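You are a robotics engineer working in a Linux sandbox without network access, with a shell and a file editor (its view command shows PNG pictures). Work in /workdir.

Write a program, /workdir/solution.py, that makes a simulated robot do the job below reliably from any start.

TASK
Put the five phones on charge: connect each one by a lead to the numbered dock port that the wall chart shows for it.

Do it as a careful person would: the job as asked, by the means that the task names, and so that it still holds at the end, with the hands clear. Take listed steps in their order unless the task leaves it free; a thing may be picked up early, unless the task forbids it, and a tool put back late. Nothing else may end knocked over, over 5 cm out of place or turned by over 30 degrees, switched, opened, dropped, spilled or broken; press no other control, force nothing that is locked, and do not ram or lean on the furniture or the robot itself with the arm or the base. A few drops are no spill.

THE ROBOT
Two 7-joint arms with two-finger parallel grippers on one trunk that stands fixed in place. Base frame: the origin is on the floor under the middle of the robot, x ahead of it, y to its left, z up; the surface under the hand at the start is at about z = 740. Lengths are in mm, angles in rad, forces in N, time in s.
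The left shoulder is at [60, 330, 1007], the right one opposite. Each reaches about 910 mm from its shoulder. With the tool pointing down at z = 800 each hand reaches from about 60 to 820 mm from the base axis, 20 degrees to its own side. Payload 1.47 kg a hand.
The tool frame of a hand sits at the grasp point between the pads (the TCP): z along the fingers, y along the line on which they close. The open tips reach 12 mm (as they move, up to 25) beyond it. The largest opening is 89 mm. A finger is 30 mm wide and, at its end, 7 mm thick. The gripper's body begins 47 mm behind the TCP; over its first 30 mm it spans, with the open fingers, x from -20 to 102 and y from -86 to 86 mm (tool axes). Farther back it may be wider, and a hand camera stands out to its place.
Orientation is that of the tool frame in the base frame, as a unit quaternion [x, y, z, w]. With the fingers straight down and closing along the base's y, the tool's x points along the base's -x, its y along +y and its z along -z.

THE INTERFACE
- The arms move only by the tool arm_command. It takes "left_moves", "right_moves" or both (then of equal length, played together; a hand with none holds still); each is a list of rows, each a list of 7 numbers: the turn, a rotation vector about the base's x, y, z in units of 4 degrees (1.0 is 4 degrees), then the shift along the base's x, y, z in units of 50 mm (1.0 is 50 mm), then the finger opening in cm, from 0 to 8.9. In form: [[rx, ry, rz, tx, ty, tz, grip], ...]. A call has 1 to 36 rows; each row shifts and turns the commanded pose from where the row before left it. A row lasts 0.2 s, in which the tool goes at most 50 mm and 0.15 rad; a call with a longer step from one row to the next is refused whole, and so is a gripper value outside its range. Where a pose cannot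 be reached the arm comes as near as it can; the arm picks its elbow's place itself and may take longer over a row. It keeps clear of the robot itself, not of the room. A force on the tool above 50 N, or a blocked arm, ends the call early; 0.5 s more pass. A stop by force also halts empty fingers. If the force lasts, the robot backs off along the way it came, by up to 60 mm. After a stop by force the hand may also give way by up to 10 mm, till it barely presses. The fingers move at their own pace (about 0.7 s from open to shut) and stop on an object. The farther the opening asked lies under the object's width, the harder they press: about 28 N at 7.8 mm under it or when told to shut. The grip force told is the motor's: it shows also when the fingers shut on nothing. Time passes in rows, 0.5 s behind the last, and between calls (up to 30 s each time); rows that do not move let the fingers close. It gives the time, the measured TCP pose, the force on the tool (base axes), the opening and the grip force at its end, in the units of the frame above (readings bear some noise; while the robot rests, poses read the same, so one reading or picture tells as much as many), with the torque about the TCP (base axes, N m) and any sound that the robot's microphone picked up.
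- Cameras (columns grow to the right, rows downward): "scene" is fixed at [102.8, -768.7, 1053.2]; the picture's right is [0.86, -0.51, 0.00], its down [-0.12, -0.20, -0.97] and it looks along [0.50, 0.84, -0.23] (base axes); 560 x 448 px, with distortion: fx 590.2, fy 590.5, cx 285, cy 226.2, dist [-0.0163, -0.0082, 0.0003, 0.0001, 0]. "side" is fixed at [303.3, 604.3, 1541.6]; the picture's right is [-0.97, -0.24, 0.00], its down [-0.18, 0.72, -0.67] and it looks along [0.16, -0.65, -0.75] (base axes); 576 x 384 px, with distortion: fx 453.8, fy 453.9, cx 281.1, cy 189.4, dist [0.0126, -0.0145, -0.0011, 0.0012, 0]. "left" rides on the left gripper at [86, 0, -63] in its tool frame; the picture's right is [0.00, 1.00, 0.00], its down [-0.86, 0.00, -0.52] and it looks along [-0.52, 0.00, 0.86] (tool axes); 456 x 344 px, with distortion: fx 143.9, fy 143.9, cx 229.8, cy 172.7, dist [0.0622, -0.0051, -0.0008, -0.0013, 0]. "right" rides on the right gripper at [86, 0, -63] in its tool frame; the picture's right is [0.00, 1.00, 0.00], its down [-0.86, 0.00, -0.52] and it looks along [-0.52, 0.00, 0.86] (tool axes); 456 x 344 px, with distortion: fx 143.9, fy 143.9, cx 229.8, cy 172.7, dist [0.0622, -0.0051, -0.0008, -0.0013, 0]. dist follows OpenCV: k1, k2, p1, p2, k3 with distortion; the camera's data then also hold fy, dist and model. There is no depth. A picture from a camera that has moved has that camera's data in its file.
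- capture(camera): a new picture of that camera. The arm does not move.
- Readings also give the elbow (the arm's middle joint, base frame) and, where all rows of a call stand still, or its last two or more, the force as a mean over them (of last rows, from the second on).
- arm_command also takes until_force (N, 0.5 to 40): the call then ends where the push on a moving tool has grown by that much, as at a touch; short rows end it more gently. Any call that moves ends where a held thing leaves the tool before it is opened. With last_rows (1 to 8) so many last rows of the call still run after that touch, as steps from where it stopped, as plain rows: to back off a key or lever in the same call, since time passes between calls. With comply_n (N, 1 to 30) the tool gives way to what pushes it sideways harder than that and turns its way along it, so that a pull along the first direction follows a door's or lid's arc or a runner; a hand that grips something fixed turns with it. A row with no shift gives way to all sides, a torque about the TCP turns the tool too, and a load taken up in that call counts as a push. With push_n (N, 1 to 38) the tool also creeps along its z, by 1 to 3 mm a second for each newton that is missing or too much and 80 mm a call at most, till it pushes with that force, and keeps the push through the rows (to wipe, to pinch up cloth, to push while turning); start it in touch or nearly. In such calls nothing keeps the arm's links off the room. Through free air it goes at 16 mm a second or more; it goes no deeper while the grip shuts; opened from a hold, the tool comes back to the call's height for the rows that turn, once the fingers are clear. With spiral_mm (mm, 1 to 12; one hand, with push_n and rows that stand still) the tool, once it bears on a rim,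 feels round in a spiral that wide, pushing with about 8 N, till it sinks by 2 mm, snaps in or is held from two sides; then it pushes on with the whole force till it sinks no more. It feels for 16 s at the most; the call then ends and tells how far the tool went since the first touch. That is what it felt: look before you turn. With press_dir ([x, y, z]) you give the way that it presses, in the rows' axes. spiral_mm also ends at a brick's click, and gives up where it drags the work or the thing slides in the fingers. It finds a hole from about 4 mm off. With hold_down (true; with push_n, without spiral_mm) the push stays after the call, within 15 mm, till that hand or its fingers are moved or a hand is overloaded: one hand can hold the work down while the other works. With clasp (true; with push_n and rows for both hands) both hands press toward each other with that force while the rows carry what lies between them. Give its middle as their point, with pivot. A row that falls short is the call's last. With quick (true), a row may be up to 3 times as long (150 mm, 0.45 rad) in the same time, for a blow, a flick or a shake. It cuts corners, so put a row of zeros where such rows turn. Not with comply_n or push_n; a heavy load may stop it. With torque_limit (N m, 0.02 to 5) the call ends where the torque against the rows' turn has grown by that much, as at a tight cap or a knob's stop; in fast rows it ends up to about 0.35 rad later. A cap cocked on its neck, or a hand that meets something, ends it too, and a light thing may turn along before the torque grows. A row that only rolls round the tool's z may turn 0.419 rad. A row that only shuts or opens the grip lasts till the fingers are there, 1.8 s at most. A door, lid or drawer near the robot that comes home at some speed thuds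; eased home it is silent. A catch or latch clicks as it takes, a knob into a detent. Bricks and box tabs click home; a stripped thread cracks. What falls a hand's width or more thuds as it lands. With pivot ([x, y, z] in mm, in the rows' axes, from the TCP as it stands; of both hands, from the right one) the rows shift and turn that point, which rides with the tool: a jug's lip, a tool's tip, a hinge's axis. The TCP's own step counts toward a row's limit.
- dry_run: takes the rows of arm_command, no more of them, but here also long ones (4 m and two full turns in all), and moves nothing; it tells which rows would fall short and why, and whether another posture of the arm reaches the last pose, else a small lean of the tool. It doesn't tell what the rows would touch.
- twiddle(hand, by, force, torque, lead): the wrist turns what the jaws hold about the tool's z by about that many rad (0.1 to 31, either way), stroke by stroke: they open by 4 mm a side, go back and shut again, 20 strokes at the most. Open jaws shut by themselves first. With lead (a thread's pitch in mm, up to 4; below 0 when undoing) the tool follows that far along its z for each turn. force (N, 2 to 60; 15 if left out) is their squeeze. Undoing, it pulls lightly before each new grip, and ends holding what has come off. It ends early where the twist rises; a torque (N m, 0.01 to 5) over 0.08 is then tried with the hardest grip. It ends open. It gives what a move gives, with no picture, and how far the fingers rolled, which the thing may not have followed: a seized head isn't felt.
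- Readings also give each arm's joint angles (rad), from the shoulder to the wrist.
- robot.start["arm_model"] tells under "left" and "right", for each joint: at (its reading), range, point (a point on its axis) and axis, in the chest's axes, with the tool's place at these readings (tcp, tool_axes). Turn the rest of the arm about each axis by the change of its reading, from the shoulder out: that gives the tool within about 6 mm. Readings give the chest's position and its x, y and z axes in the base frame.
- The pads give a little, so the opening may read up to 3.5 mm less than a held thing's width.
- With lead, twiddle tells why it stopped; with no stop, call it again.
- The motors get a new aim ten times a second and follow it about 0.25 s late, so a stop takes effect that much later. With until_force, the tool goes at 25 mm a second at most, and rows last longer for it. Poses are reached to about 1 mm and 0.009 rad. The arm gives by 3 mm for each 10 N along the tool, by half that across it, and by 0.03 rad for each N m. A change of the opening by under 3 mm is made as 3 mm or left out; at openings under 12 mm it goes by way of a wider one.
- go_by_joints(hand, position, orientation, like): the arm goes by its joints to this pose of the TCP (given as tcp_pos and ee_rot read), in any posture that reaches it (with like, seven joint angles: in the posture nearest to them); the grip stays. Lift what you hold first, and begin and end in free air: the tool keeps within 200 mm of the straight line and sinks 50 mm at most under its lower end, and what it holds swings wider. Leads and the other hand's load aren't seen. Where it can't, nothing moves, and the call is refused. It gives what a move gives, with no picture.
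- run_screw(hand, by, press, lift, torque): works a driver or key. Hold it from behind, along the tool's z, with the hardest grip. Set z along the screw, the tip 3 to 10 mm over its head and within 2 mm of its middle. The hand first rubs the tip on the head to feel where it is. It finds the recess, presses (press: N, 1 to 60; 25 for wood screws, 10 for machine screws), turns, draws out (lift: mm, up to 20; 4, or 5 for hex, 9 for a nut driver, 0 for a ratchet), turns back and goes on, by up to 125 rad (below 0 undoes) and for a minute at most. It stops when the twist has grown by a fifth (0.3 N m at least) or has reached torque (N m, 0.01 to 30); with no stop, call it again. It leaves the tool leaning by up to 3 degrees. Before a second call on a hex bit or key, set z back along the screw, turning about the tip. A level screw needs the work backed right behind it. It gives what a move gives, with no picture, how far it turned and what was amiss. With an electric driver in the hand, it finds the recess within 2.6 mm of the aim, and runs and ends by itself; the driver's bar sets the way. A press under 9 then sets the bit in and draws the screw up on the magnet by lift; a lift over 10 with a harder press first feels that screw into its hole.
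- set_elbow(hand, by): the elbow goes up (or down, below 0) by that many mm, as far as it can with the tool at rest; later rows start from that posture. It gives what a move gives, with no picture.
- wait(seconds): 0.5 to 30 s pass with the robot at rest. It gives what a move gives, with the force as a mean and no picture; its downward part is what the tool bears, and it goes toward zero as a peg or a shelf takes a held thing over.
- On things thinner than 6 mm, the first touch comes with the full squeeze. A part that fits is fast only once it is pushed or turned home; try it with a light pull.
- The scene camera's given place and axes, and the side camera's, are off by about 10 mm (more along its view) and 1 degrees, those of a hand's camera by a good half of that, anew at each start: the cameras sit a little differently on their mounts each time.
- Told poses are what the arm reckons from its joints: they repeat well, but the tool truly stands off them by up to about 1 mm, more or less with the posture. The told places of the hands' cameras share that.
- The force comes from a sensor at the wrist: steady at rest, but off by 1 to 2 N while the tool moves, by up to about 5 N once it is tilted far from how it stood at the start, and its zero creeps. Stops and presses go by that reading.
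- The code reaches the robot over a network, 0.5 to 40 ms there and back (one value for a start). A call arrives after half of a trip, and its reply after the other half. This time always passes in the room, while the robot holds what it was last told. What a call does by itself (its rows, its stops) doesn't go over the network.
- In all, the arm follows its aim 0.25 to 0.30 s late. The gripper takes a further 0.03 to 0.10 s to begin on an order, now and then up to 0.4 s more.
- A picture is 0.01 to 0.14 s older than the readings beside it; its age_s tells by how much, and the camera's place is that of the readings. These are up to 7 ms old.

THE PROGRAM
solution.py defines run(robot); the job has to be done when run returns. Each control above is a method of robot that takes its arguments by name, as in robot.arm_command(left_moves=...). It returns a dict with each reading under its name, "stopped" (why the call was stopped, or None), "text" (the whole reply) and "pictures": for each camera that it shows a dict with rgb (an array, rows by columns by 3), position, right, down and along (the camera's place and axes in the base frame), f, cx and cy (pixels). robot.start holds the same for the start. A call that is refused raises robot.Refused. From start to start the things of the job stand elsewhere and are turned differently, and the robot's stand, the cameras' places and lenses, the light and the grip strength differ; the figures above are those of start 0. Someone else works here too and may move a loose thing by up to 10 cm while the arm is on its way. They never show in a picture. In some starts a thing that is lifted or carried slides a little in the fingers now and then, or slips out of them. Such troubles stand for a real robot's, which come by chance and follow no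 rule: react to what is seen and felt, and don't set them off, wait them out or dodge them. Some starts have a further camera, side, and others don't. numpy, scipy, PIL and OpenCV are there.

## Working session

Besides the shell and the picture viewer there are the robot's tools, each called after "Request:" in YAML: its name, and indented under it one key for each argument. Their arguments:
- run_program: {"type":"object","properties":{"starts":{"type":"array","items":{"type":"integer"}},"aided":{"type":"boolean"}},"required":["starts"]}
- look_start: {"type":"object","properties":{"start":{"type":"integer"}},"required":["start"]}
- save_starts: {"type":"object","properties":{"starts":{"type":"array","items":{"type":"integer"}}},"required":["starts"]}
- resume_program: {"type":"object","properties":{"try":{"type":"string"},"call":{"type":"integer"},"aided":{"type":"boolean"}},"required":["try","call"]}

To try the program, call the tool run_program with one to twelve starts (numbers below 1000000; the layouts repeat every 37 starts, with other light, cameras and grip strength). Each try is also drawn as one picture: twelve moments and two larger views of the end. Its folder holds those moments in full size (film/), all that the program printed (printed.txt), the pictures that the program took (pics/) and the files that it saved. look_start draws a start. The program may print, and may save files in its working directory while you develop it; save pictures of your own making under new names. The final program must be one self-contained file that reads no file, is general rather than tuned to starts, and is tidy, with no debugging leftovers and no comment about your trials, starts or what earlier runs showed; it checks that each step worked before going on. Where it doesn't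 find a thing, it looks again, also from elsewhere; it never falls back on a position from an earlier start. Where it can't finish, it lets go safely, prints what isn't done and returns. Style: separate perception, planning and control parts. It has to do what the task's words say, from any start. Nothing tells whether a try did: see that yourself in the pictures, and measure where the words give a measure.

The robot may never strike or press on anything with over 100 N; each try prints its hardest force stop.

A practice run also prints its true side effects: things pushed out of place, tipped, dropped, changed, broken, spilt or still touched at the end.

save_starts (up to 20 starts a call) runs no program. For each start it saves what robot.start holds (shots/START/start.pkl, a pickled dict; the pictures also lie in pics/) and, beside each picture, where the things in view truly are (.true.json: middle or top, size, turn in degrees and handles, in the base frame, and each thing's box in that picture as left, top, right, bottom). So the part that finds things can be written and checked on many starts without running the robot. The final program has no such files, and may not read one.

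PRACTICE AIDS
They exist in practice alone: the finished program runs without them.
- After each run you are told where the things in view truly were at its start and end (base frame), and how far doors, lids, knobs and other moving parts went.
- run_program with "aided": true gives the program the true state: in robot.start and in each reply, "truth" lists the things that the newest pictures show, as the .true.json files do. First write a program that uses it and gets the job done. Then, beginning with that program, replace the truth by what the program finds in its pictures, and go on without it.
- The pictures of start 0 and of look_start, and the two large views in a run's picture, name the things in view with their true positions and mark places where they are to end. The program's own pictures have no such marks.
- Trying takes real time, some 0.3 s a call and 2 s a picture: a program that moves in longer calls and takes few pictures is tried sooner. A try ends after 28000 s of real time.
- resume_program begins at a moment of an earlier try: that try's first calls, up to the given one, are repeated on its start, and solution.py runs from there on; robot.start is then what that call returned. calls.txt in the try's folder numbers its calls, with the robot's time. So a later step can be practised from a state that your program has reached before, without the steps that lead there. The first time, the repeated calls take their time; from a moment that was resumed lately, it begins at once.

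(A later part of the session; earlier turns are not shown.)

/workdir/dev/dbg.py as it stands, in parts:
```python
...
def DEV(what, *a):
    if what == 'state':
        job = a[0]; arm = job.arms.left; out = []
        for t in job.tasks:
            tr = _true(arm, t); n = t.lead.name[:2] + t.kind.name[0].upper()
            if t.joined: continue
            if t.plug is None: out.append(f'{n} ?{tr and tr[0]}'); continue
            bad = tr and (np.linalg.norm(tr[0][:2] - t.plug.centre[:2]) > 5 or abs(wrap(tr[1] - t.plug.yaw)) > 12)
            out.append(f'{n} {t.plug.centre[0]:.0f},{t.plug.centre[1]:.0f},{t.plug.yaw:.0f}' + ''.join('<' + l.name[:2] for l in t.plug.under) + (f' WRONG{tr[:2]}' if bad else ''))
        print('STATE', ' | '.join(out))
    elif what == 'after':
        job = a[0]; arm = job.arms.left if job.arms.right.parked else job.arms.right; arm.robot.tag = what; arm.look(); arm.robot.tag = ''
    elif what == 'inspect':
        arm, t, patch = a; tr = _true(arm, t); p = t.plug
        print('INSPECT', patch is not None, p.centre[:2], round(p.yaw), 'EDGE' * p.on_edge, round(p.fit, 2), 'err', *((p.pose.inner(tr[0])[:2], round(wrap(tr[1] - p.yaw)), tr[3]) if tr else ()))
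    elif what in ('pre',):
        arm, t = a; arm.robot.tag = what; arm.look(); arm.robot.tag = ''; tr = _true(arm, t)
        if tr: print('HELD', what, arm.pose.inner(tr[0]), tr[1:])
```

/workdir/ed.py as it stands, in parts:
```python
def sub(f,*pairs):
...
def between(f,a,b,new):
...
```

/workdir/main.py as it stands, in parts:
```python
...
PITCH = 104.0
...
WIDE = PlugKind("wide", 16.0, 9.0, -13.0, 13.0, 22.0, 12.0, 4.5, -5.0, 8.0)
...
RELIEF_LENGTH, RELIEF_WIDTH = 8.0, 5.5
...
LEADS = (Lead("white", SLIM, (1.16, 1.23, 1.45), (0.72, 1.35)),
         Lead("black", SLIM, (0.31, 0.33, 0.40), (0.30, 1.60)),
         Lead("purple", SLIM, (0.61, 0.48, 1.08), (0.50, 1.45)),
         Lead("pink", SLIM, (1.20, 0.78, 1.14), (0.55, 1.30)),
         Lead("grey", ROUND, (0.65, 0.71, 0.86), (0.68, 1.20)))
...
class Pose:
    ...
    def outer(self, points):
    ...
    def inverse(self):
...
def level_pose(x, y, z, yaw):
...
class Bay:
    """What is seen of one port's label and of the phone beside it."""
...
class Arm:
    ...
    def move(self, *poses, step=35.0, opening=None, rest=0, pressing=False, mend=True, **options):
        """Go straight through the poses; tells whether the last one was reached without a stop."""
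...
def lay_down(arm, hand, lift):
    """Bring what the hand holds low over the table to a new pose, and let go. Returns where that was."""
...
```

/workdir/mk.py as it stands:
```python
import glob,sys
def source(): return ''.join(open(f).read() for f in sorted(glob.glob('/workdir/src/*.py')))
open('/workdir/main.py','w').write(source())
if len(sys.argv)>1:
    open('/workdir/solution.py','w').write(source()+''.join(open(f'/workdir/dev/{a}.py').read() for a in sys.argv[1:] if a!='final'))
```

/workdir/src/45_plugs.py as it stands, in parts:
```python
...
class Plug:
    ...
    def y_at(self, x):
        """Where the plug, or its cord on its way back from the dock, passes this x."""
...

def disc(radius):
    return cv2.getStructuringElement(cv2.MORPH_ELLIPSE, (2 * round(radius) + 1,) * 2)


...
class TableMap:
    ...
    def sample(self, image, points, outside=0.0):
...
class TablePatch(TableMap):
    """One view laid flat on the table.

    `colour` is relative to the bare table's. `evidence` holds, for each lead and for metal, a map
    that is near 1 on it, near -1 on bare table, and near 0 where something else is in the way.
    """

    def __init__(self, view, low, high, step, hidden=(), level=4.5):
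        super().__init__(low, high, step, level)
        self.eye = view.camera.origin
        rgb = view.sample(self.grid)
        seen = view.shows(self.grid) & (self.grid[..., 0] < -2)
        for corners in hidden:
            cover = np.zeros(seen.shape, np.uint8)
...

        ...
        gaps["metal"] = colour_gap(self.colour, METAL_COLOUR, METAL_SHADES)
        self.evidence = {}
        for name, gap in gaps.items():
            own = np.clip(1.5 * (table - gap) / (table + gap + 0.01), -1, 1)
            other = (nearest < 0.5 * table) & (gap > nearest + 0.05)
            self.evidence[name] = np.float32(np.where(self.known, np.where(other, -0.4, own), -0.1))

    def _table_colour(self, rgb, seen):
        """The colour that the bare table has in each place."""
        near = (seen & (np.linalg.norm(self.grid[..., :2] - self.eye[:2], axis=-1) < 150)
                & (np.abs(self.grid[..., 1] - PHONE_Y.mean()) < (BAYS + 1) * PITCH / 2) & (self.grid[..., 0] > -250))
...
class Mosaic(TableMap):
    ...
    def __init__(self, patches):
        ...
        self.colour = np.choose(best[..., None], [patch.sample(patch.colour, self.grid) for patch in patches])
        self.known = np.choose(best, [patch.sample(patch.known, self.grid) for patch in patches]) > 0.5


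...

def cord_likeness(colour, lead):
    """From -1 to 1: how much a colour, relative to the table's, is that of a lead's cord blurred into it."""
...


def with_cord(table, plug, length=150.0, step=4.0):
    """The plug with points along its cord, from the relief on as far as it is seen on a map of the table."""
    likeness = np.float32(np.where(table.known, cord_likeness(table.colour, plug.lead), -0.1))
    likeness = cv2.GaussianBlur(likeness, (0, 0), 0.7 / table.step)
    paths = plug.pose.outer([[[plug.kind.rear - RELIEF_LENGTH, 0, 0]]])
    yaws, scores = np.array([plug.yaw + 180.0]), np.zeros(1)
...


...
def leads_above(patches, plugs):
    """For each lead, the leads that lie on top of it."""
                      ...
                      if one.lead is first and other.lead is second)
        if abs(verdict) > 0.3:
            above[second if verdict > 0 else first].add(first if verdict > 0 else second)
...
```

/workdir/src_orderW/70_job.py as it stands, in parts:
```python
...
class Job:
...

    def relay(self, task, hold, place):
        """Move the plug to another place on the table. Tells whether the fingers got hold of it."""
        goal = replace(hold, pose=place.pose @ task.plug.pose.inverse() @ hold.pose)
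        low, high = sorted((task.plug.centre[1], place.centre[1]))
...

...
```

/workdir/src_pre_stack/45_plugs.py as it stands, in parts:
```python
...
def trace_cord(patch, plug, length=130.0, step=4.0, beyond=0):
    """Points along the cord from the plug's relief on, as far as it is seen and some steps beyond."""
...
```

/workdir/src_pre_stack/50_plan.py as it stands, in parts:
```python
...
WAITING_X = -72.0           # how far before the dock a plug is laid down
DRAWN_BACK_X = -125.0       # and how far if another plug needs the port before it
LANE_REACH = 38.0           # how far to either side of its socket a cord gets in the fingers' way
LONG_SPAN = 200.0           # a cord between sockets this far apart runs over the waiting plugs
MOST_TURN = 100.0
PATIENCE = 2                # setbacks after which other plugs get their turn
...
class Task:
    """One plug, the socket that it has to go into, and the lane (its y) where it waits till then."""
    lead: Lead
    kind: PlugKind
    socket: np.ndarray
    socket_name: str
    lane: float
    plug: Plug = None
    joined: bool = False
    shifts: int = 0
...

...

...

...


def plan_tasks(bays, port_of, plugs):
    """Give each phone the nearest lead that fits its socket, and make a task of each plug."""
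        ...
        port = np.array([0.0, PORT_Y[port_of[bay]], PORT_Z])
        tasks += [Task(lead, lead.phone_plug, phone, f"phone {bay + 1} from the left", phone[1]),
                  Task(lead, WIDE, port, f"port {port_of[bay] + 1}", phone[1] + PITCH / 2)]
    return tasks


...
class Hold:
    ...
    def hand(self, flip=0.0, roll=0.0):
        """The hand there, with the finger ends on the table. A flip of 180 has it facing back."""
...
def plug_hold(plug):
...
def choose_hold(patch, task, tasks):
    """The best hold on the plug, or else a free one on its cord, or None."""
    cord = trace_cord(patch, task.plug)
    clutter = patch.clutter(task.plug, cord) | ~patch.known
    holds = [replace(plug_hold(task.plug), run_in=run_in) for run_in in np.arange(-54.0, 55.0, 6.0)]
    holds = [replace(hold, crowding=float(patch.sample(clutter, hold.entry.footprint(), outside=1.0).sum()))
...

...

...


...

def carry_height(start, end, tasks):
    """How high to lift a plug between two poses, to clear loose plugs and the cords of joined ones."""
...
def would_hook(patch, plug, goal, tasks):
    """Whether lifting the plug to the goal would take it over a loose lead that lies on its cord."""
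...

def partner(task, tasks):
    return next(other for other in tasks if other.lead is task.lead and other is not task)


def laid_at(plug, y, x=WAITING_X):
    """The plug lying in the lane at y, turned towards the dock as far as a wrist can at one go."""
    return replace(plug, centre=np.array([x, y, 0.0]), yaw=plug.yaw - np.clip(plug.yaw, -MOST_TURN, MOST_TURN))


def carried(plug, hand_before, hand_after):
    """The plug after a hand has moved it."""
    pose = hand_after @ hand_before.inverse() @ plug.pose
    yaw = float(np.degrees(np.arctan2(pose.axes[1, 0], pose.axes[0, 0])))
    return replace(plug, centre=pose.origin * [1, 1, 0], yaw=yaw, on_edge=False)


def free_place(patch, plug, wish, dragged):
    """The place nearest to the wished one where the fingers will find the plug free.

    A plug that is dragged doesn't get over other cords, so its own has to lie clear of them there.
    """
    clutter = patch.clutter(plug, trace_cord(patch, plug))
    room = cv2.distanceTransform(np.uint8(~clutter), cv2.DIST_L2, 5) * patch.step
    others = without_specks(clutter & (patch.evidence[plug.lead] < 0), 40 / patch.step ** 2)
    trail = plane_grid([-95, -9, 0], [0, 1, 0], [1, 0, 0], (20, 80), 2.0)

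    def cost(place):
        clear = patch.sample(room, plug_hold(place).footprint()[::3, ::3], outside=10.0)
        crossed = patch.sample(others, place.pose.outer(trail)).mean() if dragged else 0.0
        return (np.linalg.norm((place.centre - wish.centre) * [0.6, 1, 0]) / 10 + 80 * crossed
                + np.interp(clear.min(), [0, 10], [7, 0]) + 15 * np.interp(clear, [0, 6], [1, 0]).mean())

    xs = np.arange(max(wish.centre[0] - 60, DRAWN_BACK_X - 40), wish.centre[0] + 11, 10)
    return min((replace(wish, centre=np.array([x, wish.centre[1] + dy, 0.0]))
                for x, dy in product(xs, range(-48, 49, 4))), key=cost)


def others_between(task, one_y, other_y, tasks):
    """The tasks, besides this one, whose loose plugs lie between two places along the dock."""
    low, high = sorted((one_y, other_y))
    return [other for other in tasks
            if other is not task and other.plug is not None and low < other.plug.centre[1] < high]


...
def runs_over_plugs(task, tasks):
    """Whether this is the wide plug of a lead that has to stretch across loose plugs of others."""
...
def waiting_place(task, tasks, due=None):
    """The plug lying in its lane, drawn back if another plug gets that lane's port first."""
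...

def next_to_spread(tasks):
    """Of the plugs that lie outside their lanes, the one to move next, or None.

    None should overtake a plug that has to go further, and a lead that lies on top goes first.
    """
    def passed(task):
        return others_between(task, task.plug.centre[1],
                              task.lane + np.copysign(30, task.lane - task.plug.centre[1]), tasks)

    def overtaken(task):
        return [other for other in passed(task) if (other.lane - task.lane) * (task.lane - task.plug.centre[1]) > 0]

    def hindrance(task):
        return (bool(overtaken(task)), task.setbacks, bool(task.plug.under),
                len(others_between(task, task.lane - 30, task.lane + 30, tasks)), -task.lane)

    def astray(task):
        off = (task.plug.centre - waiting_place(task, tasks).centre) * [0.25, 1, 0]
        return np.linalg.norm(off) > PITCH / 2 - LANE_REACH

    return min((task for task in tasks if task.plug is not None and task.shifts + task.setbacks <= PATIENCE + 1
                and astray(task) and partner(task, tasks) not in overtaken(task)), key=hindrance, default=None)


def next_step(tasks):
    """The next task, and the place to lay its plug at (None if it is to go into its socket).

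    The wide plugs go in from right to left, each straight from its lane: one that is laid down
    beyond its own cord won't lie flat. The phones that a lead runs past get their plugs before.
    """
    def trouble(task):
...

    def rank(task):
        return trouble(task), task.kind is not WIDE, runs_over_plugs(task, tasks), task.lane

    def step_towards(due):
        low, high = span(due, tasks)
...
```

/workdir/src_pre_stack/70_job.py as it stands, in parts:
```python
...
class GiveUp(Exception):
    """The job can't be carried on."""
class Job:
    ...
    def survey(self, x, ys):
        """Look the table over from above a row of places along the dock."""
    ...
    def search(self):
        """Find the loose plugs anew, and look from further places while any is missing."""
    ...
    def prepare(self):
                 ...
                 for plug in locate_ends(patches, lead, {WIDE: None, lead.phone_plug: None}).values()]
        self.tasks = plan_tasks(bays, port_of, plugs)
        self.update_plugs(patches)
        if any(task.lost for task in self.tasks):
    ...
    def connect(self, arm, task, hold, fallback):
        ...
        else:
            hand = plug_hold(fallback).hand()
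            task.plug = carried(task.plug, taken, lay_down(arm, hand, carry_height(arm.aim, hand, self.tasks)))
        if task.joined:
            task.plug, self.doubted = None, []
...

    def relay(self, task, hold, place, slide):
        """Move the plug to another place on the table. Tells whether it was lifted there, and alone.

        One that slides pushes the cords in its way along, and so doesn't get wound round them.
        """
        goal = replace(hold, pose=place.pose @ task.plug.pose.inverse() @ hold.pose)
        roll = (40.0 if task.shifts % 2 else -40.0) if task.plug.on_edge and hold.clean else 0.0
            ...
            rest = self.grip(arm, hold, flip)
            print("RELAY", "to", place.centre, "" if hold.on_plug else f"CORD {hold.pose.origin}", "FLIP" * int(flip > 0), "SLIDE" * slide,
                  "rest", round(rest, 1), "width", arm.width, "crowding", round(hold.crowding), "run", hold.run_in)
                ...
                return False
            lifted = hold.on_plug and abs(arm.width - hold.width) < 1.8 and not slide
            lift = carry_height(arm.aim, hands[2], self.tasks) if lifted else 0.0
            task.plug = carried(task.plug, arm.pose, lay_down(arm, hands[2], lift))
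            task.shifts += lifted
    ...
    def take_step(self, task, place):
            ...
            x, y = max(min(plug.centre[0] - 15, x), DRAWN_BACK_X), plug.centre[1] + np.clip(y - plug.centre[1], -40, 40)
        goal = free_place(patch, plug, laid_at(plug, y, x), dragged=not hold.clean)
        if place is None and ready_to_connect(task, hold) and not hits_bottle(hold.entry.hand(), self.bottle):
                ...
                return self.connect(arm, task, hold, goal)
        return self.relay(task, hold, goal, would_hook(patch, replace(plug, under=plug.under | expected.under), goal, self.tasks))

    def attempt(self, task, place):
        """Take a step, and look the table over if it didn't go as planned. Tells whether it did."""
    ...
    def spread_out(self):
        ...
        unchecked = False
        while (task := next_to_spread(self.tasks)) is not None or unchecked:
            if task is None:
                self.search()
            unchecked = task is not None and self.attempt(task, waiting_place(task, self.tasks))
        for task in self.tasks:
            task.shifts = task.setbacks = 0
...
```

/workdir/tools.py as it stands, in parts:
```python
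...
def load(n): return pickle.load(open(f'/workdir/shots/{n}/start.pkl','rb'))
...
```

```bash
cd /workdir && cat src/20_geometry.py src/30_view.py src/35_dock.py && cat t_under.py t_plan.py
```

```text
# ======================================================================================
# Geometry
# ======================================================================================

UP = np.array([0.0, 0.0, 1.0])


def turn(axis, degrees):
    return Rotation.from_euler(axis, degrees, degrees=True).as_matrix()


def heading(yaw):
    return np.array([np.cos(np.radians(yaw)), np.sin(np.radians(yaw)), 0.0])


def wrap(degrees):
    return (degrees + 180.0) % 360.0 - 180.0


def hand_axes(yaw=0.0, tilt=0.0, roll=0.0):
    """Tool axes: fingers down and the camera behind them, then tilted ahead, rolled and yawed."""
    return turn("z", yaw) @ turn("x", roll) @ turn("y", -tilt) @ np.diag([-1.0, 1.0, -1.0])


@dataclass
class Pose:
    """A frame, given by its origin and its axes (columns) in an outer frame."""
    origin: np.ndarray
    axes: np.ndarray

    def __post_init__(self):
        self.origin = np.array(self.origin, float)

    def outer(self, points):
        return np.asarray(points, float) @ self.axes.T + self.origin

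    def inner(self, points):
        return (np.asarray(points, float) - self.origin) @ self.axes

    def __matmul__(self, other):
        return Pose(self.outer(other.origin), self.axes @ other.axes)

    def inverse(self):
        return Pose(self.inner(np.zeros(3)), self.axes.T)

    def shifted(self, by):
        return Pose(self.origin + by, self.axes)

    def at_height(self, z):
        return Pose([*self.origin[:2], z], self.axes)


def level_pose(x, y, z, yaw):
    return Pose([x, y, z], turn("z", yaw))


class Kinematics:
    """One arm's model: finds a posture, elbow out and clear of the joint limits, for a pose."""

    EASY_POSTURE = np.array([-0.5, 0.7, 1.0, 2.2, -0.8, 0.9, -2.0])
    STIFFNESS = np.array([0.0, 0.5, 1.0, 0.0, 0.0, 0.0, 0.0])
    LIMIT_MARGIN = 0.55

    def __init__(self, start, side):
        model = start["arm_model"][side]
        self.chest = Pose(start["chest position"], np.array(start["chest axes"]).T)
        self.at = np.array(model["at"])
        self.axis = np.array(model["axis"]) / np.linalg.norm(model["axis"], axis=1)[:, None]
        self.point = np.array(model["point"])
        self.low, self.high = np.array(model["range"]).T
        self.low[[1, 5]] = 0.0  # shoulder and wrist stay on one side of their singular postures
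        axes = Rotation.from_matrix(np.array(model["tool_axes"]).T).as_matrix()
        self.tool = Pose(model["tcp"], axes)

    def _forward(self, joints):
        """The tool's pose and its Jacobian, in the chest's axes."""
        turns = Rotation.from_rotvec(self.axis * (joints - self.at)[:, None]).as_matrix()
        frame, axes, points = Pose(np.zeros(3), np.eye(3)), [], []
        for rotation, axis, point in zip(turns, self.axis, self.point):
            axes.append(frame.axes @ axis)
            points.append(frame.outer(point))
            frame = frame @ Pose(point - rotation @ point, rotation)
        tool = frame @ self.tool
        return tool, np.vstack([np.cross(axes, tool.origin - points).T, np.transpose(axes)])

    def posture(self, pose):
        """Joint angles for a pose in the base frame and the least room to a limit (rad), or None."""
        goal = self.chest.inverse() @ pose
        weight = np.repeat([0.1, 30.0], 3)

        def crowding(joints):
            return (np.maximum(joints - self.high + self.LIMIT_MARGIN, 0)
                    + np.minimum(joints - self.low - self.LIMIT_MARGIN, 0))

        def residual(joints):
            tool = self._forward(joints)[0]
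            miss = np.r_[tool.origin - goal.origin,
                         Rotation.from_matrix(tool.axes @ goal.axes.T).as_rotvec()]
            return np.r_[weight * miss, 0.1 * self.STIFFNESS * (joints - self.EASY_POSTURE),
                         0.4 * crowding(joints)]

        def jacobian(joints):
            return np.vstack([weight[:, None] * self._forward(joints)[1], np.diag(0.1 * self.STIFFNESS),
                              np.diag(0.4 * (crowding(joints) != 0))])

        for wrist in (-2.0, 1.0):
            seed = np.r_[self.EASY_POSTURE[:6], wrist]
            fit = least_squares(residual, seed, jacobian, bounds=(self.low, self.high), max_nfev=60,
                                ftol=1e-5)
            if np.abs(fit.fun[:6]).max() < 0.1:
                return fit.x, float(np.minimum(fit.x - self.low, self.high - fit.x).min())
        return None

# ======================================================================================
# Perception: cameras
# ======================================================================================

CAMERA_IN_HAND = np.array([86.3, 0.0, -62.9])


def plane_grid(origin, across, down, size, step):
    """Points of a plane, rows by columns by 3, starting at its origin."""
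    columns, rows = (np.arange(round(length / step)) * step for length in size)
    return (np.asarray(origin, float) + columns[None, :, None] * np.asarray(across, float)
            + rows[:, None, None] * np.asarray(down, float))


class View:
    """A picture of a hand's camera, with the means to look up points of the room in it."""

    def __init__(self, picture, hand_in_base, opening, frame, mount):
        self.rgb = picture["rgb"].astype(np.float32)
        self.grey = self.rgb.mean(axis=2)
        self.focal = np.array([picture["f"], picture.get("fy", picture["f"])])
        self.centre = np.array([picture["cx"], picture["cy"]])
        self.distortion = np.array(picture.get("dist", np.zeros(5)), float)
        self.hand_in_base, self.opening = hand_in_base, opening
        told = np.array([picture["right"], picture["down"], picture["along"]]).T
        self.told_axes = hand_in_base.axes.T @ Rotation.from_matrix(told).as_matrix()
        self.place(frame, mount)

    def place(self, frame, mount):
        """Work in this frame, with this error of the mount (shift and turn in the hand's axes)."""
        tweak = Rotation.from_rotvec(np.radians(mount[3:])).as_matrix()
        self.hand = frame.inverse() @ self.hand_in_base
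        self.camera = self.hand @ Pose(CAMERA_IN_HAND + mount[:3], tweak @ self.told_axes)
        return self

    def project(self, points):
        ray = self.camera.inner(points)
        depth = np.maximum(ray[..., 2], 1e-3)
        x, y = ray[..., 0] / depth, ray[..., 1] / depth
        k1, k2, p1, p2, k3 = self.distortion
        r2 = np.minimum(x * x + y * y, 6.0)
        gain = 1 + r2 * (k1 + r2 * (k2 + r2 * k3))
        bent = np.stack([x * gain + 2 * p1 * x * y + p2 * (r2 + 2 * x * x),
                         y * gain + 2 * p2 * x * y + p1 * (r2 + 2 * y * y)], axis=-1)
        return bent * self.focal + self.centre

    def sample(self, points, image=None):
        """The picture (or an image of its size) at a grid of points."""
        pixels = self.project(points).clip(-10, 5000).astype(np.float32)
        return cv2.remap(self.rgb if image is None else image, pixels[..., 0], pixels[..., 1],
                         cv2.INTER_LINEAR, borderMode=cv2.BORDER_REPLICATE)

    def shows(self, points):
        """Which points lie in the picture and aren't hidden by the gripper."""
        pixels = self.project(points)
        inside = ((pixels > 2) & (pixels < np.array(self.grey.shape[::-1]) - 3)).all(axis=-1)
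        eye = self.hand.inner(self.camera.origin)
        ray = self.hand.inner(points) - eye
        reach = (FINGER_WIDTH / 2 - eye[0]) / np.minimum(ray[..., 0], -1e-6)
        y, z = eye[1] + reach * ray[..., 1], eye[2] + reach * ray[..., 2]
        outline = np.interp(FINGER_LENGTH - z + 2, *FINGER_PROFILE, right=400) + 4
        return inside & ~((z < FINGER_LENGTH + 2) & (np.abs(y) < self.opening / 2 + outline))


def find_edges(view, points, normals, along, reach):
    """Where the picture turns from dark to light near each point, on the way along its normal."""
    pixels = view.project(points)
    tangent = view.project(points + 0.5 * along) - pixels
    across = tangent[:, ::-1] * [-1, 1] / np.linalg.norm(tangent, axis=1)[:, None]
    across *= np.sign(((view.project(points + 0.5 * normals) - pixels) * across).sum(axis=1))[:, None]
    steps = np.arange(-reach - 2, reach + 2.01, 0.25)
    line = pixels[:, None] + steps[None, :, None] * across[:, None]
    profile = ndimage.map_coordinates(view.grey, [line[..., 1], line[..., 0]], order=3, mode="nearest")
    slope = 4 * ndimage.gaussian_filter1d(profile, 2.0, axis=1, order=1)
    best = slope[:, 8:-8].argmax(axis=1) + 8
    before, peak, after = (slope[np.arange(len(best)), best + k] for k in (-1, 0, 1))
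    offset = steps[best] + 0.125 * (before - after) / np.minimum(before - 2 * peak + after, -1e-6)
    good = (peak > 0.08 * np.median(view.grey)) & (best > 8) & (best < len(steps) - 9)
    return pixels + offset[:, None] * across, across, good


# ======================================================================================
# Perception: the dock, which also serves to calibrate the cameras
# ======================================================================================

def search_dock(view, around, span, yaws, step):
    """The frame near `around` in which the row of dark labels fits best, and their least contrast."""
    length = (BAYS + 0.5) * PITCH
    log_grey = np.log(view.grey + 8)
    best = (-np.inf, None, 0.0)
    for yaw in yaws:
        frame = around @ level_pose(0, 0, 0, yaw)
        grid = plane_grid([-span[0], -span[1] - length / 2, 0], [0, 1, 0], [1, 0, 0],
                          (2 * span[1] + length, 2 * span[0]), step)
        levels = [frame.outer(grid + z * UP) for z in LABEL_Z + np.array([-7, 0, 7])]
        shade = np.array([view.sample(level, log_grey) for level in levels])
        seen = view.shows(levels[1])
        dark = ndimage.uniform_filter1d(shade, round(58 / step), axis=2).max(axis=0)
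        light = ndimage.uniform_filter1d(shade, round(28 / step), axis=2).mean(axis=0)
        count = round(2 * span[1] / step)

        def at(image, y):
            first = round((length / 2 + y) / step)
            return image[:, first:first + count]

        contrasts = []
        for y in PORT_Y:
            beside = np.minimum(at(light, y - PITCH / 2), at(light, y + PITCH / 2))
            contrasts.append(np.where(at(seen, y), beside - at(dark, y), 0.0))
        least = np.min(contrasts, axis=0)
        score = np.mean(contrasts, axis=0) + 0.5 * least
        row, column = np.unravel_index(score.argmax(), score.shape)
        if score[row, column] > best[0]:
            origin = frame.outer([row * step - span[0], column * step - span[1], 0])
            best = (score[row, column], Pose(origin, frame.axes), float(least[row, column]))
    return best[1:]


def label_outline():
    """Points on the rims of the labels, their outward normals and the rims' directions."""
    rim = [([0, a * LABEL_WIDTH, side * LABEL_HEIGHT / 2], [0, 0, side], [0, 1, 0])
           for a in np.linspace(-0.42, 0.42, 10) for side in (1, -1)]
    rim += [([0, side * LABEL_WIDTH / 2, a * LABEL_HEIGHT], [0, side, 0], [0, 0, 1])
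            for a in np.linspace(-0.33, 0.33, 6) for side in (1, -1)]
    points, normals, along = (np.array(part, float) for part in zip(*rim))
    centres = np.array([[0, y, LABEL_Z] for y in PORT_Y])
    return ((centres[:, None] + points).reshape(-1, 3), np.tile(normals, (BAYS, 1)),
            np.tile(along, (BAYS, 1)))


def finger_outline(opening):
    """Points on the outer rims of the fingers in the hand's frame, with normals and directions."""
    rim, x = [], FINGER_WIDTH / 2
    for side in (1, -1):
        inner = side * opening / 2
        rim += [([x, inner + side * FINGER_THICKNESS, z], [0, side, 0], [0, 0, 1])
                for z in np.linspace(11, 23, 7)]
        rim += [([x, inner + side * KNUCKLE_THICKNESS, z], [0, side, 0], [0, 0, 1])
                for z in np.linspace(-8, 4, 7)]
        rim += [([x, inner + side * y, FINGER_LENGTH], [0, 0, 1], [0, 1, 0])
                for y in np.linspace(2, 5, 7)]
    return tuple(np.array(part, float) for part in zip(*rim))


def search_mount(view):
    """The rough shift of the camera on its mount, from a view of the fingers against the table."""
    points, normals, _ = finger_outline(view.opening)
    steps = np.arange(-16, 16.1, 1.0)
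    shifts = np.stack(np.meshgrid(steps, steps, steps), axis=-1).reshape(-1, 3)
    score = -0.002 * (shifts ** 2).sum(axis=1) / 25
    for part in np.array_split(np.arange(len(shifts)), 4):
        outside, inside = (view.sample(view.hand.outer(points + gap * normals - shifts[part, None]),
                                       np.log(view.grey + 20)) for gap in (1.2, -1.2))
        score[part] += (outside - inside).mean(axis=1)
    return np.r_[shifts[score.argmax()], 0, 0, 0]


def calibrate(label_views, finger_view, dock):
    """Fit the dock's frame and the camera's mount to the rims of the labels and of the fingers.

    Returns the frame, the mount and the typical misfit in pixels.
    """
    labels, fingers = label_outline(), finger_outline(finger_view.opening)

    def unpack(state):
        return dock @ level_pose(*state[:4]), state[4:]

    def observe_labels(view, reach):
        pixels, across, good = find_edges(view, *labels, reach)
        good &= view.shows(labels[0])
        return labels[0][good], pixels[good], across[good]

    def observe_fingers(reach):
        hand = finger_view.hand
        pixels, across, good = find_edges(finger_view, hand.outer(fingers[0]), fingers[1] @ hand.axes.T,
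                                          fingers[2] @ hand.axes.T, reach)
        return fingers[0][good], pixels[good], across[good]

    def misfit(state, seen_labels, seen_fingers):
        frame, mount = unpack(state)
        parts = [((view.place(frame, mount).project(points) - pixels) * across).sum(axis=1)
                 for view, (points, pixels, across) in zip(label_views, seen_labels)]
        points, pixels, across = seen_fingers
        finger_view.place(frame, mount)
        finger_part = ((finger_view.project(finger_view.hand.outer(points)) - pixels) * across).sum(axis=1)
        return np.concatenate(parts + [finger_part] * 12 + [mount / np.repeat([20.0, 3.0], 3)])

    state = np.r_[np.zeros(4), search_mount(finger_view.place(dock, np.zeros(6)))]
    seen = []
    for view in label_views:
        apparent = search_dock(view.place(*unpack(state)), level_pose(0, 0, 0, 0), (24, 24),
                               np.arange(-3, 3.1, 1), 1.0)[0]
        seen.append(observe_labels(view.place(dock @ apparent, state[4:]), 3.0))
    finger_view.place(*unpack(state))
    for scale, reach in ((1.5, 3.0), (1.0, 3.0), (0.5, 2.0), (0.4, 1.5), (0.4, 1.5)):
        state = least_squares(misfit, state, args=(seen, observe_fingers(reach)), loss="soft_l1",
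                              f_scale=scale).x
        seen = [observe_labels(view.place(*unpack(state)), reach) for view in label_views]
        finger_view.place(*unpack(state))
    rim = observe_fingers(1.5)
    enough = len(rim[0]) > len(fingers[0]) / 2 and min(len(points) for points, _, _ in seen) > 20
    return *unpack(state), float(np.median(np.abs(misfit(state, seen, rim)))) if enough else np.inf
from rv import *
import time
ims=[]; COL=dict(white=(255,170,0),black=(0,255,255),purple=(255,255,0),pink=(0,0,255),grey=(0,200,0))
for r in [x for a in sys.argv[1:] for x in runs(a)]:
    need(r); V=views(r,'*survey')[:8]
    P=[M.TablePatch(v,(-280,v.hand.origin[1]-150),(0,v.hand.origin[1]+150),.8) for v in V]
    plugs=[p for l in M.LEADS for p in M.locate_ends(P[:4],l,{M.WIDE:None,l.phone_plug:None}).values()]
    t=time.time(); A=M.leads_above(P,plugs); t=time.time()-t
    mo=M.Mosaic(P); pl=[M.with_cord(mo,p,217) for p in plugs]
    pickle.dump((plugs,A),open(f'tmp/lay_{r}.pkl','wb'))
    nm=lambda p:p.lead.name[:2]+p.kind.name[0].upper()
    out=' '.join(f'{u.name[:2]}/{l.name[:2]}' for l in A for u in A[l]); n=int(r.split('start')[1])%37
    print(n,out,round(t,1),'|',*[f'{nm(a)}:{nm(b)} {M.lies_on(mo,a,b):.1f}' for a,b in M.combinations(pl,2) if a.lead is not b.lead and M.lies_on(mo,a,b)])
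    im=np.ascontiguousarray(u8(mo.colour*150))
    for p in pl: cv2.polylines(im,[np.int32(mo.cell(p.line)*8)],False,COL[p.lead.name],1,cv2.LINE_AA,3)
    im=cv2.resize(np.ascontiguousarray(im[::-1,::-1][:,60:]),None,fx=.76,fy=.76,interpolation=cv2.INTER_AREA); cv2.putText(im,f'{n} {out}',(4,16),0,.5,(255,0,0),2); ims.append(im)
save('a',grid(ims,2))
from data import *
bays=[M.Bay(None,0,w) for w in (9,9.2,9.7,8.7,4.1)]
nm=lambda x:x.lead.name[:2]+x.kind.name[0].upper()
for n in range(37):
    t=truth(n); o=offset(t); D=np.array([498+o[0],-11+o[1]]); plugs=[]
    for l in M.LEADS:
        for k in (M.WIDE,l.phone_plug):
            p=t[f'{k.name} {l.name} plug']; y=M.wrap(p['yaw']+90)
            plugs.append(M.Plug(l,k,np.r_[np.array(p['centre'][:2])-D,0],y if abs(y)<90 else M.wrap(y+180)))
    T=M.plan_tasks(bays,[1,3,0,4,2],plugs)
    for x in T: x.plug=[p for p in plugs if p.lead is x.lead and p.kind is x.kind][0]
    out=[]; W=list(T)
    while (x:=M.next_to_spread(T)) is not None:
        x.shifts+=1; out.append(nm(x).lower()+'!'*len(M.others_between(x,x.lane-30,x.lane+30,T))+'/'*len(M.others_between(x,x.plug.centre[1],x.lane,T))); x.plug=M.waiting_place(x,T)
    out.append('|')
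    for x in T: x.shifts=0
    for i in range(30):
        x,pl=M.next_step(T)
        if x is None: break
        out.append(nm(x) if pl is None else nm(x).lower()+f'{pl.centre[0]:.0f},{pl.centre[1]:.0f}')
        if pl is None: x.joined=True; x.plug=None
        else: x.plug=pl; x.shifts+=1
    print(n,len(out)-1,*out)
```

```bash
cd /workdir && cat ed.py && cat > e1.py <<'EOF'
from ed import *
sub('45_plugs.py',
'''    `colour` is relative to the bare table's. `evidence` holds, for each lead and for metal, a map
    that is near 1 on it, near -1 on bare table, and near 0 where something else is in the way.
''','''    `colour` is relative to the bare table's. `evidence` holds, for each lead and for metal, a map
    that is near 1 on it, near -1 on bare table, and near 0 where something else is in the way.
    `traces` holds the same for the cords, which are so thin that their colour runs into the table's.
''',
'''        self.evidence = {}
''','''        self.evidence, self.traces = {}, {}
''',
'''            self.evidence[name] = np.float32(np.where(self.known, np.where(other, -0.4, own), -0.1))
''','''            self.evidence[name] = np.float32(np.where(self.known, np.where(other, -0.4, own), -0.1))
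            if name in LEADS:
                blurred = np.where(self.known & ~other, blend_likeness(self.colour, name.colour), -1)
                self.traces[name] = cv2.GaussianBlur(np.float32(np.maximum(self.evidence[name], blurred)), (0, 0), 0.7 / step)
''',
'''        self.known = np.choose(best, [patch.sample(patch.known, self.grid) for patch in patches]) > 0.5
''','''        self.traces = {lead: np.choose(best, [patch.sample(patch.traces[lead], self.grid) for patch in patches])
                       for lead in LEADS}
''',
'''    likeness = np.float32(np.where(table.known, cord_likeness(table.colour, plug.lead), -0.1))
    likeness = cv2.GaussianBlur(likeness, (0, 0), 0.7 / table.step)
''','''    likeness = table.traces[plug.lead]
''',
'''def disc(radius):''','''def blend_likeness(colour, full):
    """From -1 to 1: how much each pixel looks like a colour blended into the table's, which is 1."""
    full = np.array(full) - 1
    share = (colour - 1) @ full / (full @ full)
    off = np.linalg.norm(colour - 1 - share[..., None] * full, axis=-1) / np.linalg.norm(full)
    return np.clip(5 * (share - 1.2 * off) - 0.6, -1, 1)


def disc(radius):''')
between('45_plugs.py','def cord_likeness','def with_cord','')
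EOF
python e1.py && python mk.py && python t_under.py '019*'
```

```text
def sub(f,*pairs):
    f='/workdir/src/'+f if '/' not in f else f
    s=open(f).read()
    for a,b in zip(pairs[::2],pairs[1::2]):
        assert s.count(a)==1,(f,a,s.count(a))
        s=s.replace(a,b)
    open(f,'w').write(s)
def between(f,a,b,new):
    f='/workdir/src/'+f
    s=open(f).read(); i=s.index(a); j=s.index(b,i) if b else len(s)
    open(f,'w').write(s[:i]+new+s[j:])
26 pu/bl pi/gr 0.9 | blW:puW -0.7 blS:puW -1.3 blS:puS -2.5 piW:grW 2.0 piS:grW 1.7
27 wh/bl 0.9 | whW:blW 0.7 piW:grW -0.3
31 pi/pu 0.9 | puW:piW -0.5 puS:piW -0.5
34 pi/pu 0.9 | puW:piW -0.8 puS:piW -0.8
6 gr/pi 0.9 | piS:grW -1.3
10 wh/bl pu/pi 0.9 | whW:blW 0.7 whW:blS -1.1 whS:blS 0.7 puW:piW 1.9 puS:piW 1.4
14  0.9 |
20 pu/bl 0.9 | blW:puW -0.6 blS:puW -1.2 blS:puS -0.8
21 bl/wh pu/pi 0.9 | whS:blW -1.0 puW:piW 0.6 puS:piW -0.3
22 pu/bl 0.9 | blW:puW -0.8 blW:puS -0.0 blS:puW -1.2 blS:puS -0.5
```

View /workdir/tmp/a.png

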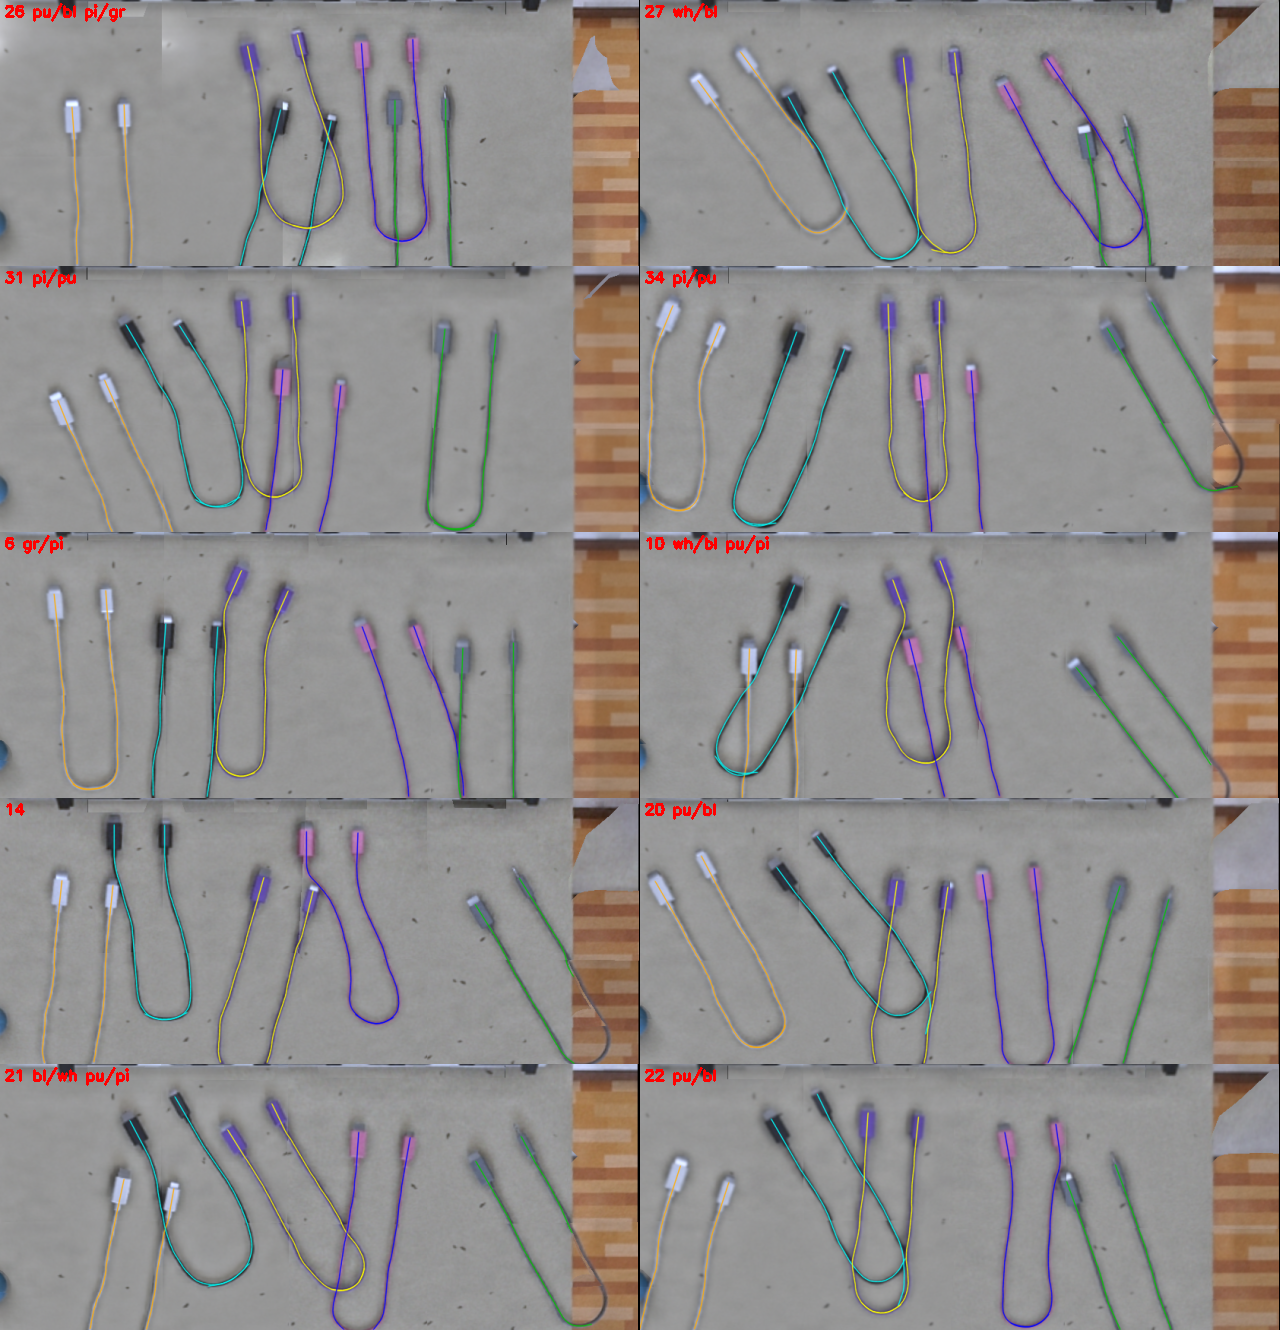

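```bash
cd /workdir && cat > e1.py <<'EOF'
from ed import *
sub('45_plugs.py','if abs(verdict) > 0.3:','if abs(verdict) > 0.2:')
sub('50_plan.py',
'''LONG_SPAN =''','''ELBOW_ROOM = 24.0           # that a plug keeps from its neighbours and their cords
LONG_SPAN =''',
'''    """One plug, the socket that it has to go into, and the lane (its y) where it waits till then."""
''','''    """One plug, the socket that it has to go into, and the lane (its y) where it waits till then.

    `under` holds the leads that lie on top of its lead.
    """
''',
'''    lane: float
''','''    lane: float
    under: set
''',
'def plan_tasks(bays, port_of, plugs):','def plan_tasks(bays, port_of, plugs, above):',
'''from the left", phone[1]),''','''from the left", phone[1], above[lead]),''',
'''phone[1] + PITCH / 2)]''','''phone[1] + PITCH / 2, above[lead])]''',
'''    cord = trace_cord(patch, task.plug)
    clutter = patch.clutter(task.plug, cord) | ~patch.known
''','''    cord = task.plug.cord
    clutter = patch.clutter(task.plug) | ~patch.known
''')
between('50_plan.py','def carry_height','def free_place','''def partner(task, tasks):
    return next(other for other in tasks if other.lead is task.lead and other is not task)


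def loose_others(task, tasks):
    return [other for other in tasks if other is not task and other.plug is not None]


def moved(plug, x, y, yaw):
    """The plug in a new place, with its cord running on to where it lay before."""
    pose = level_pose(x, y, 0, yaw)
    cord = np.r_[pose.outer([[plug.kind.rear - RELIEF_LENGTH - 15, 0, 0]]), plug.cord[-1:]]
    return replace(plug, centre=pose.origin, yaw=yaw, on_edge=False, cord=cord)


def laid_at(plug, y, x=WAITING_X):
    """The plug lying in the lane at y, turned towards the dock as far as a wrist can at one go."""
    return moved(plug, x, y, plug.yaw - np.clip(plug.yaw, -MOST_TURN, MOST_TURN))


def carried(plug, hand_before, hand_after):
    """The plug after a hand has moved it."""
    pose = hand_after @ hand_before.inverse() @ plug.pose
    return moved(plug, *pose.origin[:2], float(np.degrees(np.arctan2(pose.axes[1, 0], pose.axes[0, 0]))))


def left_of(plug, other):
    """How far a plug lies to the left of another, judged beside the one that is further from the dock."""
    x = min(plug.centre[0], other.centre[0])
    return plug.y_at(x) - other.y_at(x)


def crossed(task, place, tasks):
    """The tasks whose loose plugs this one's passes on its way to a place."""
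    return [other for other in loose_others(task, tasks) if left_of(task.plug, other.plug) * left_of(place, other.plug) < 0]


def squeeze(task, place, tasks):
    """By how much a place for the plug falls short of the room and the side that it should have of each other.

    The plugs have to end in the order of their lanes. But a lead can't be lifted over
    one that lies on top of it: the two would be wound round each other.
    """
    short = [0.0]
    for other in loose_others(task, tasks):
        side = left_of(task.plug, other.plug) if other.lead in task.under else task.lane - other.lane
        short.append(max(ELBOW_ROOM - np.sign(side) * left_of(place, other.plug), 0.0))
    return float(np.linalg.norm(short))


def carry_height(task, start_y, place, tasks):
    """How high to lift a plug on its way to a place, to clear loose plugs and the cords of joined ones."""
    low, high = sorted((start_y, place.centre[1]))
    return max([45.0 if crossed(task, place, tasks) else 18.0]
               + [other.socket[2] + 12 for other in tasks if other.joined and low + 20 < other.socket[1] < high - 20])


''')
sub('50_plan.py','def free_place(patch, plug, wish, dragged):','def free_place(patch, task, wish, tasks, dragged):',
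'''    clutter = patch.clutter(plug, trace_cord(patch, plug))
''','''    clutter = patch.clutter(task.plug)
''','patch.evidence[plug.lead] < 0), 40','patch.evidence[task.lead] < 0), 40',
'''        crossed = patch.sample(others, place.pose.outer(trail)).mean() if dragged else 0.0
        return (np.linalg.norm((place.centre - wish.centre) * [0.6, 1, 0]) / 10 + 80 * crossed
''','''        fouled = patch.sample(others, place.pose.outer(trail)).mean() if dragged else 0.0
        return (np.linalg.norm((place.centre - wish.centre) * [0.6, 1, 0]) / 10 + 80 * fouled
                + (0.0 if dragged else squeeze(task, place, tasks) / 3)
''',
'''    return min((replace(wish, centre=np.array([x, wish.centre[1] + dy, 0.0]))
                for x, dy in product(xs, range(-48, 49, 4))), key=cost)
''','''    return min((laid_at(task.plug, wish.centre[1] + dy, x) for x, dy in product(xs, range(-48, 49, 4))), key=cost)
''',
'''    return [other for other in tasks
            if other is not task and other.plug is not None and low < other.plug.centre[1] < high]
''','''    return [other for other in loose_others(task, tasks) if low < other.plug.centre[1] < high]
''',
'''    def rank(task):
        return trouble(task), task.kind is not WIDE, runs_over_plugs(task, tasks), task.lane
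''','''    def rank(task):
        pinned = any(other.lead in task.under for other in others_between(task, task.lane, task.socket[1], tasks))
        return trouble(task), task.kind is not WIDE, pinned or runs_over_plugs(task, tasks), task.lane
''')
between('50_plan.py','def next_to_spread','def next_step','''def next_to_spread(tasks):
    """The next task to lay nearer to its lane and the place for its plug, or None twice.

    First come the moves that set two plugs in the right order, then those that get all the way.
    """
    moves = []
    for task in tasks:
        if task.plug is None or task.shifts + task.setbacks > PATIENCE + 1:
            continue
        goal = waiting_place(task, tasks)

        def off(place):
            return np.linalg.norm((place.centre - goal.centre) * [0.25, 1, 0])

        def cost(place):
            return off(place) + squeeze(task, place, tasks) ** 2 / 4

        place = goal
        if squeeze(task, goal, tasks) > 0:
            low, high = sorted((task.plug.centre[1], task.lane))
            places = product(np.arange(low - PITCH, high + PITCH, 4), np.linspace(WAITING_X, DRAWN_BACK_X, 3))
            place = min((laid_at(task.plug, y, x) for y, x in places), key=cost)
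        sorts = bool(crossed(task, place, tasks)) and squeeze(task, place, tasks) < ELBOW_ROOM / 3
        there = off(place) < ASTRAY
        if sorts or off(task.plug) > ASTRAY and cost(task.plug) - cost(place) > ASTRAY - there * ASTRAY:
            moves.append(((task.setbacks, not sorts, not there, cost(place) - cost(task.plug)), task, place))
    return min(moves, key=lambda move: move[0], default=(None,) * 3)[1:]


''')
sub('50_plan.py','ELBOW_ROOM = 24.0 ','ASTRAY = 14.0               # a plug this far from its lane is moved\nELBOW_ROOM = 24.0 ')
sub('70_job.py',
'''    AIMS =''','''    BACK_ROW = (-160, (215, 75, -65, -205))
    AIMS =''',
'''        self.tasks = plan_tasks(bays, port_of, plugs)
''','''        self.tasks = plan_tasks(bays, port_of, plugs, leads_above(patches + self.survey(*self.BACK_ROW), plugs))
''',
'''            hand = plug_hold(fallback).hand()
            task.plug = carried(task.plug, taken, lay_down(arm, hand, carry_height(arm.aim, hand, self.tasks)))
''','''            lift = carry_height(task, arm.aim.origin[1], fallback, self.tasks)
            task.plug = carried(task.plug, taken, lay_down(arm, plug_hold(fallback).hand(), lift))
''',
'''    def relay(self, task, hold, place, slide):
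        """Move the plug to another place on the table. Tells whether it was lifted there, and alone.

        One that slides pushes the cords in its way along, and so doesn't get wound round them.
        """
''','''    def relay(self, task, hold, place):
        """Move the plug to another place on the table. Tells whether it was lifted there, and alone."""
''',''', "SLIDE" * slide,''',',',
''' < 1.8 and not slide
            lift = carry_height(arm.aim, hands[2], self.tasks) if lifted else 0.0
''',''' < 1.8
            lift = carry_height(task, arm.aim.origin[1], place, self.tasks) if lifted else 0.0
            for other in crossed(task, place, self.tasks) if lifted else ():
                other.under |= {task.lead} - {other.lead}
''',
'free_place(patch, plug, laid_at(plug, y, x), dragged','free_place(patch, task, laid_at(plug, y, x), self.tasks, dragged',
'''goal, would_hook(patch, replace(plug, under=plug.under | expected.under), goal, self.tasks))''','goal)',
'''        while (task := next_to_spread(self.tasks)) is not None or unchecked:
            if task is None:
                self.search()
            unchecked = task is not None and self.attempt(task, waiting_place(task, self.tasks))
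''','''        while True:
            task, place = next_to_spread(self.tasks)
            if task is not None:
                unchecked = self.attempt(task, place)
            elif unchecked:
                self.search()
                unchecked = False
            else:
                break
''')
sub('/workdir/dev/dbg.py',"for l in t.plug.under","for l in t.under",
"        print('STATE', ' | '.join(out))\n","        print('STATE', ' | '.join(out))\n        if sum(t.setbacks for t in job.tasks) >= 4: raise GiveUp('dev abort')\n")
EOF
python e1.py && python mk.py && cat > t_plan.py <<'EOF'
from data import *
import glob,time
bays=[M.Bay(None,0,w) for w in (9,9.2,9.7,8.7,4.1)]
nm=lambda x:x.lead.name[:2]+x.kind.name[0].upper()
def sim(n,plugs,above):
    T=M.plan_tasks(bays,[1,3,0,4,2],plugs,above); t0=time.time()
    rel=' '.join(f'{u.name[:2]}/{l.name[:2]}' for l in above for u in above[l])
    for x in T: x.plug=[p for p in plugs if p.lead is x.lead and p.kind is x.kind][0]
    out=[]
    while True:
        x,pl=M.next_to_spread(T)
        if x is None: break
        cr=M.crossed(x,pl,T); sq=M.squeeze(x,pl,T)
        for o in cr: o.under|={x.lead}-{o.lead}
        x.shifts+=1; out.append(nm(x).lower()+(f'@{pl.centre[0]:.0f},{pl.centre[1]:.0f}' if pl.centre[1]!=x.lane else '')+''.join('/'+nm(o)+'!!!'*(o.lead in x.under) for o in cr)+(f'~{sq:.0f}' if sq>3 else '')); x.plug=pl
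    out.append('|')
    for x in T: x.shifts=0
    for i in range(30):
        x,pl=M.next_step(T)
        if x is None: break
        out.append(nm(x) if pl is None else nm(x).lower()+f'{pl.centre[0]:.0f},{pl.centre[1]:.0f}')
        if pl is None: x.joined=True; x.plug=None
        else: x.plug=pl; x.shifts+=1
    print(n,rel,f'[{len(out)-1} {time.time()-t0:.0f}s]',*out)
L={l.name:l for l in M.LEADS}; K={k.name:k for k in (M.WIDE,M.SLIM,M.ROUND)}
for f in sorted(glob.glob('tmp/lay_*.pkl')):
    plugs,A=pickle.load(open(f,'rb'))
    for p in plugs: p.lead=L[p.lead.name]; p.kind=K[p.kind.name]
    sim(int(f.split('start')[1][:-4])%37,plugs,{L[l.name]:{L[u.name] for u in A[l]} for l in A})
EOF
python t_under.py '019*' >/dev/null; python t_plan.py
```

```text
26 pu/bl pi/gr [18 3s] whw whs puw pus/blW blw bls piw pis/grW | grR piS piW grW puS blS blW puW whS whW
27 wh/bl gr/pi [22 5s] grw@-72,-139/piS~4 whw whs blw@-98,207 bls puw pus piw pis grr@-72,-162 grw | grR piS piw-125,0 grW piW puS blS puW blW whS whW
31 pi/pu [21 3s] piw@-72,-16/puS whw whs grw grr puw@-72,97 pus blw bls pis piw | grR piS piW grW puS blS puW blW whS whW
34 pi/pu [21 2s] piw@-72,-16/puS~7 grw grr blw bls puw pus pis whw whs piw | grR piS piW grW puS blS puW blW whS whW
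6 gr/pi [21 3s] piw@-72,-5 pis grw grr whw whs blw bls puw pus | grR piS piw-125,0 grW piW puS blS puW blW whS whW
10 wh/bl pu/pi [21 3s] whs@-72,188/blW whw whs pis blw grw puw@-125,102 pus@-98,52/piW bls grr piw | grR piS piW grW puS blS puW blW whS whW
14  [18 1s] grw grr puw pus whw whs blw bls | grR piS piW grW puS blS puW blW whS whW
20 pu/bl [19 3s] blw@-98,210 bls puw pus piw pis grw grr whw | grR piS piW grW puS blS puW blW whS whW
21 bl/wh pu/pi [21 5s] blw@-125,114/whS whw whs blw piw@-72,-8 pis grw grr bls puw pus | grR piS piW grW puS blS puW blW whS whW
22 pu/bl [20 2s] piw pis grw whw whs blw grr bls pus puw | grR piS piW grW puS blS puW blW whS whW
```

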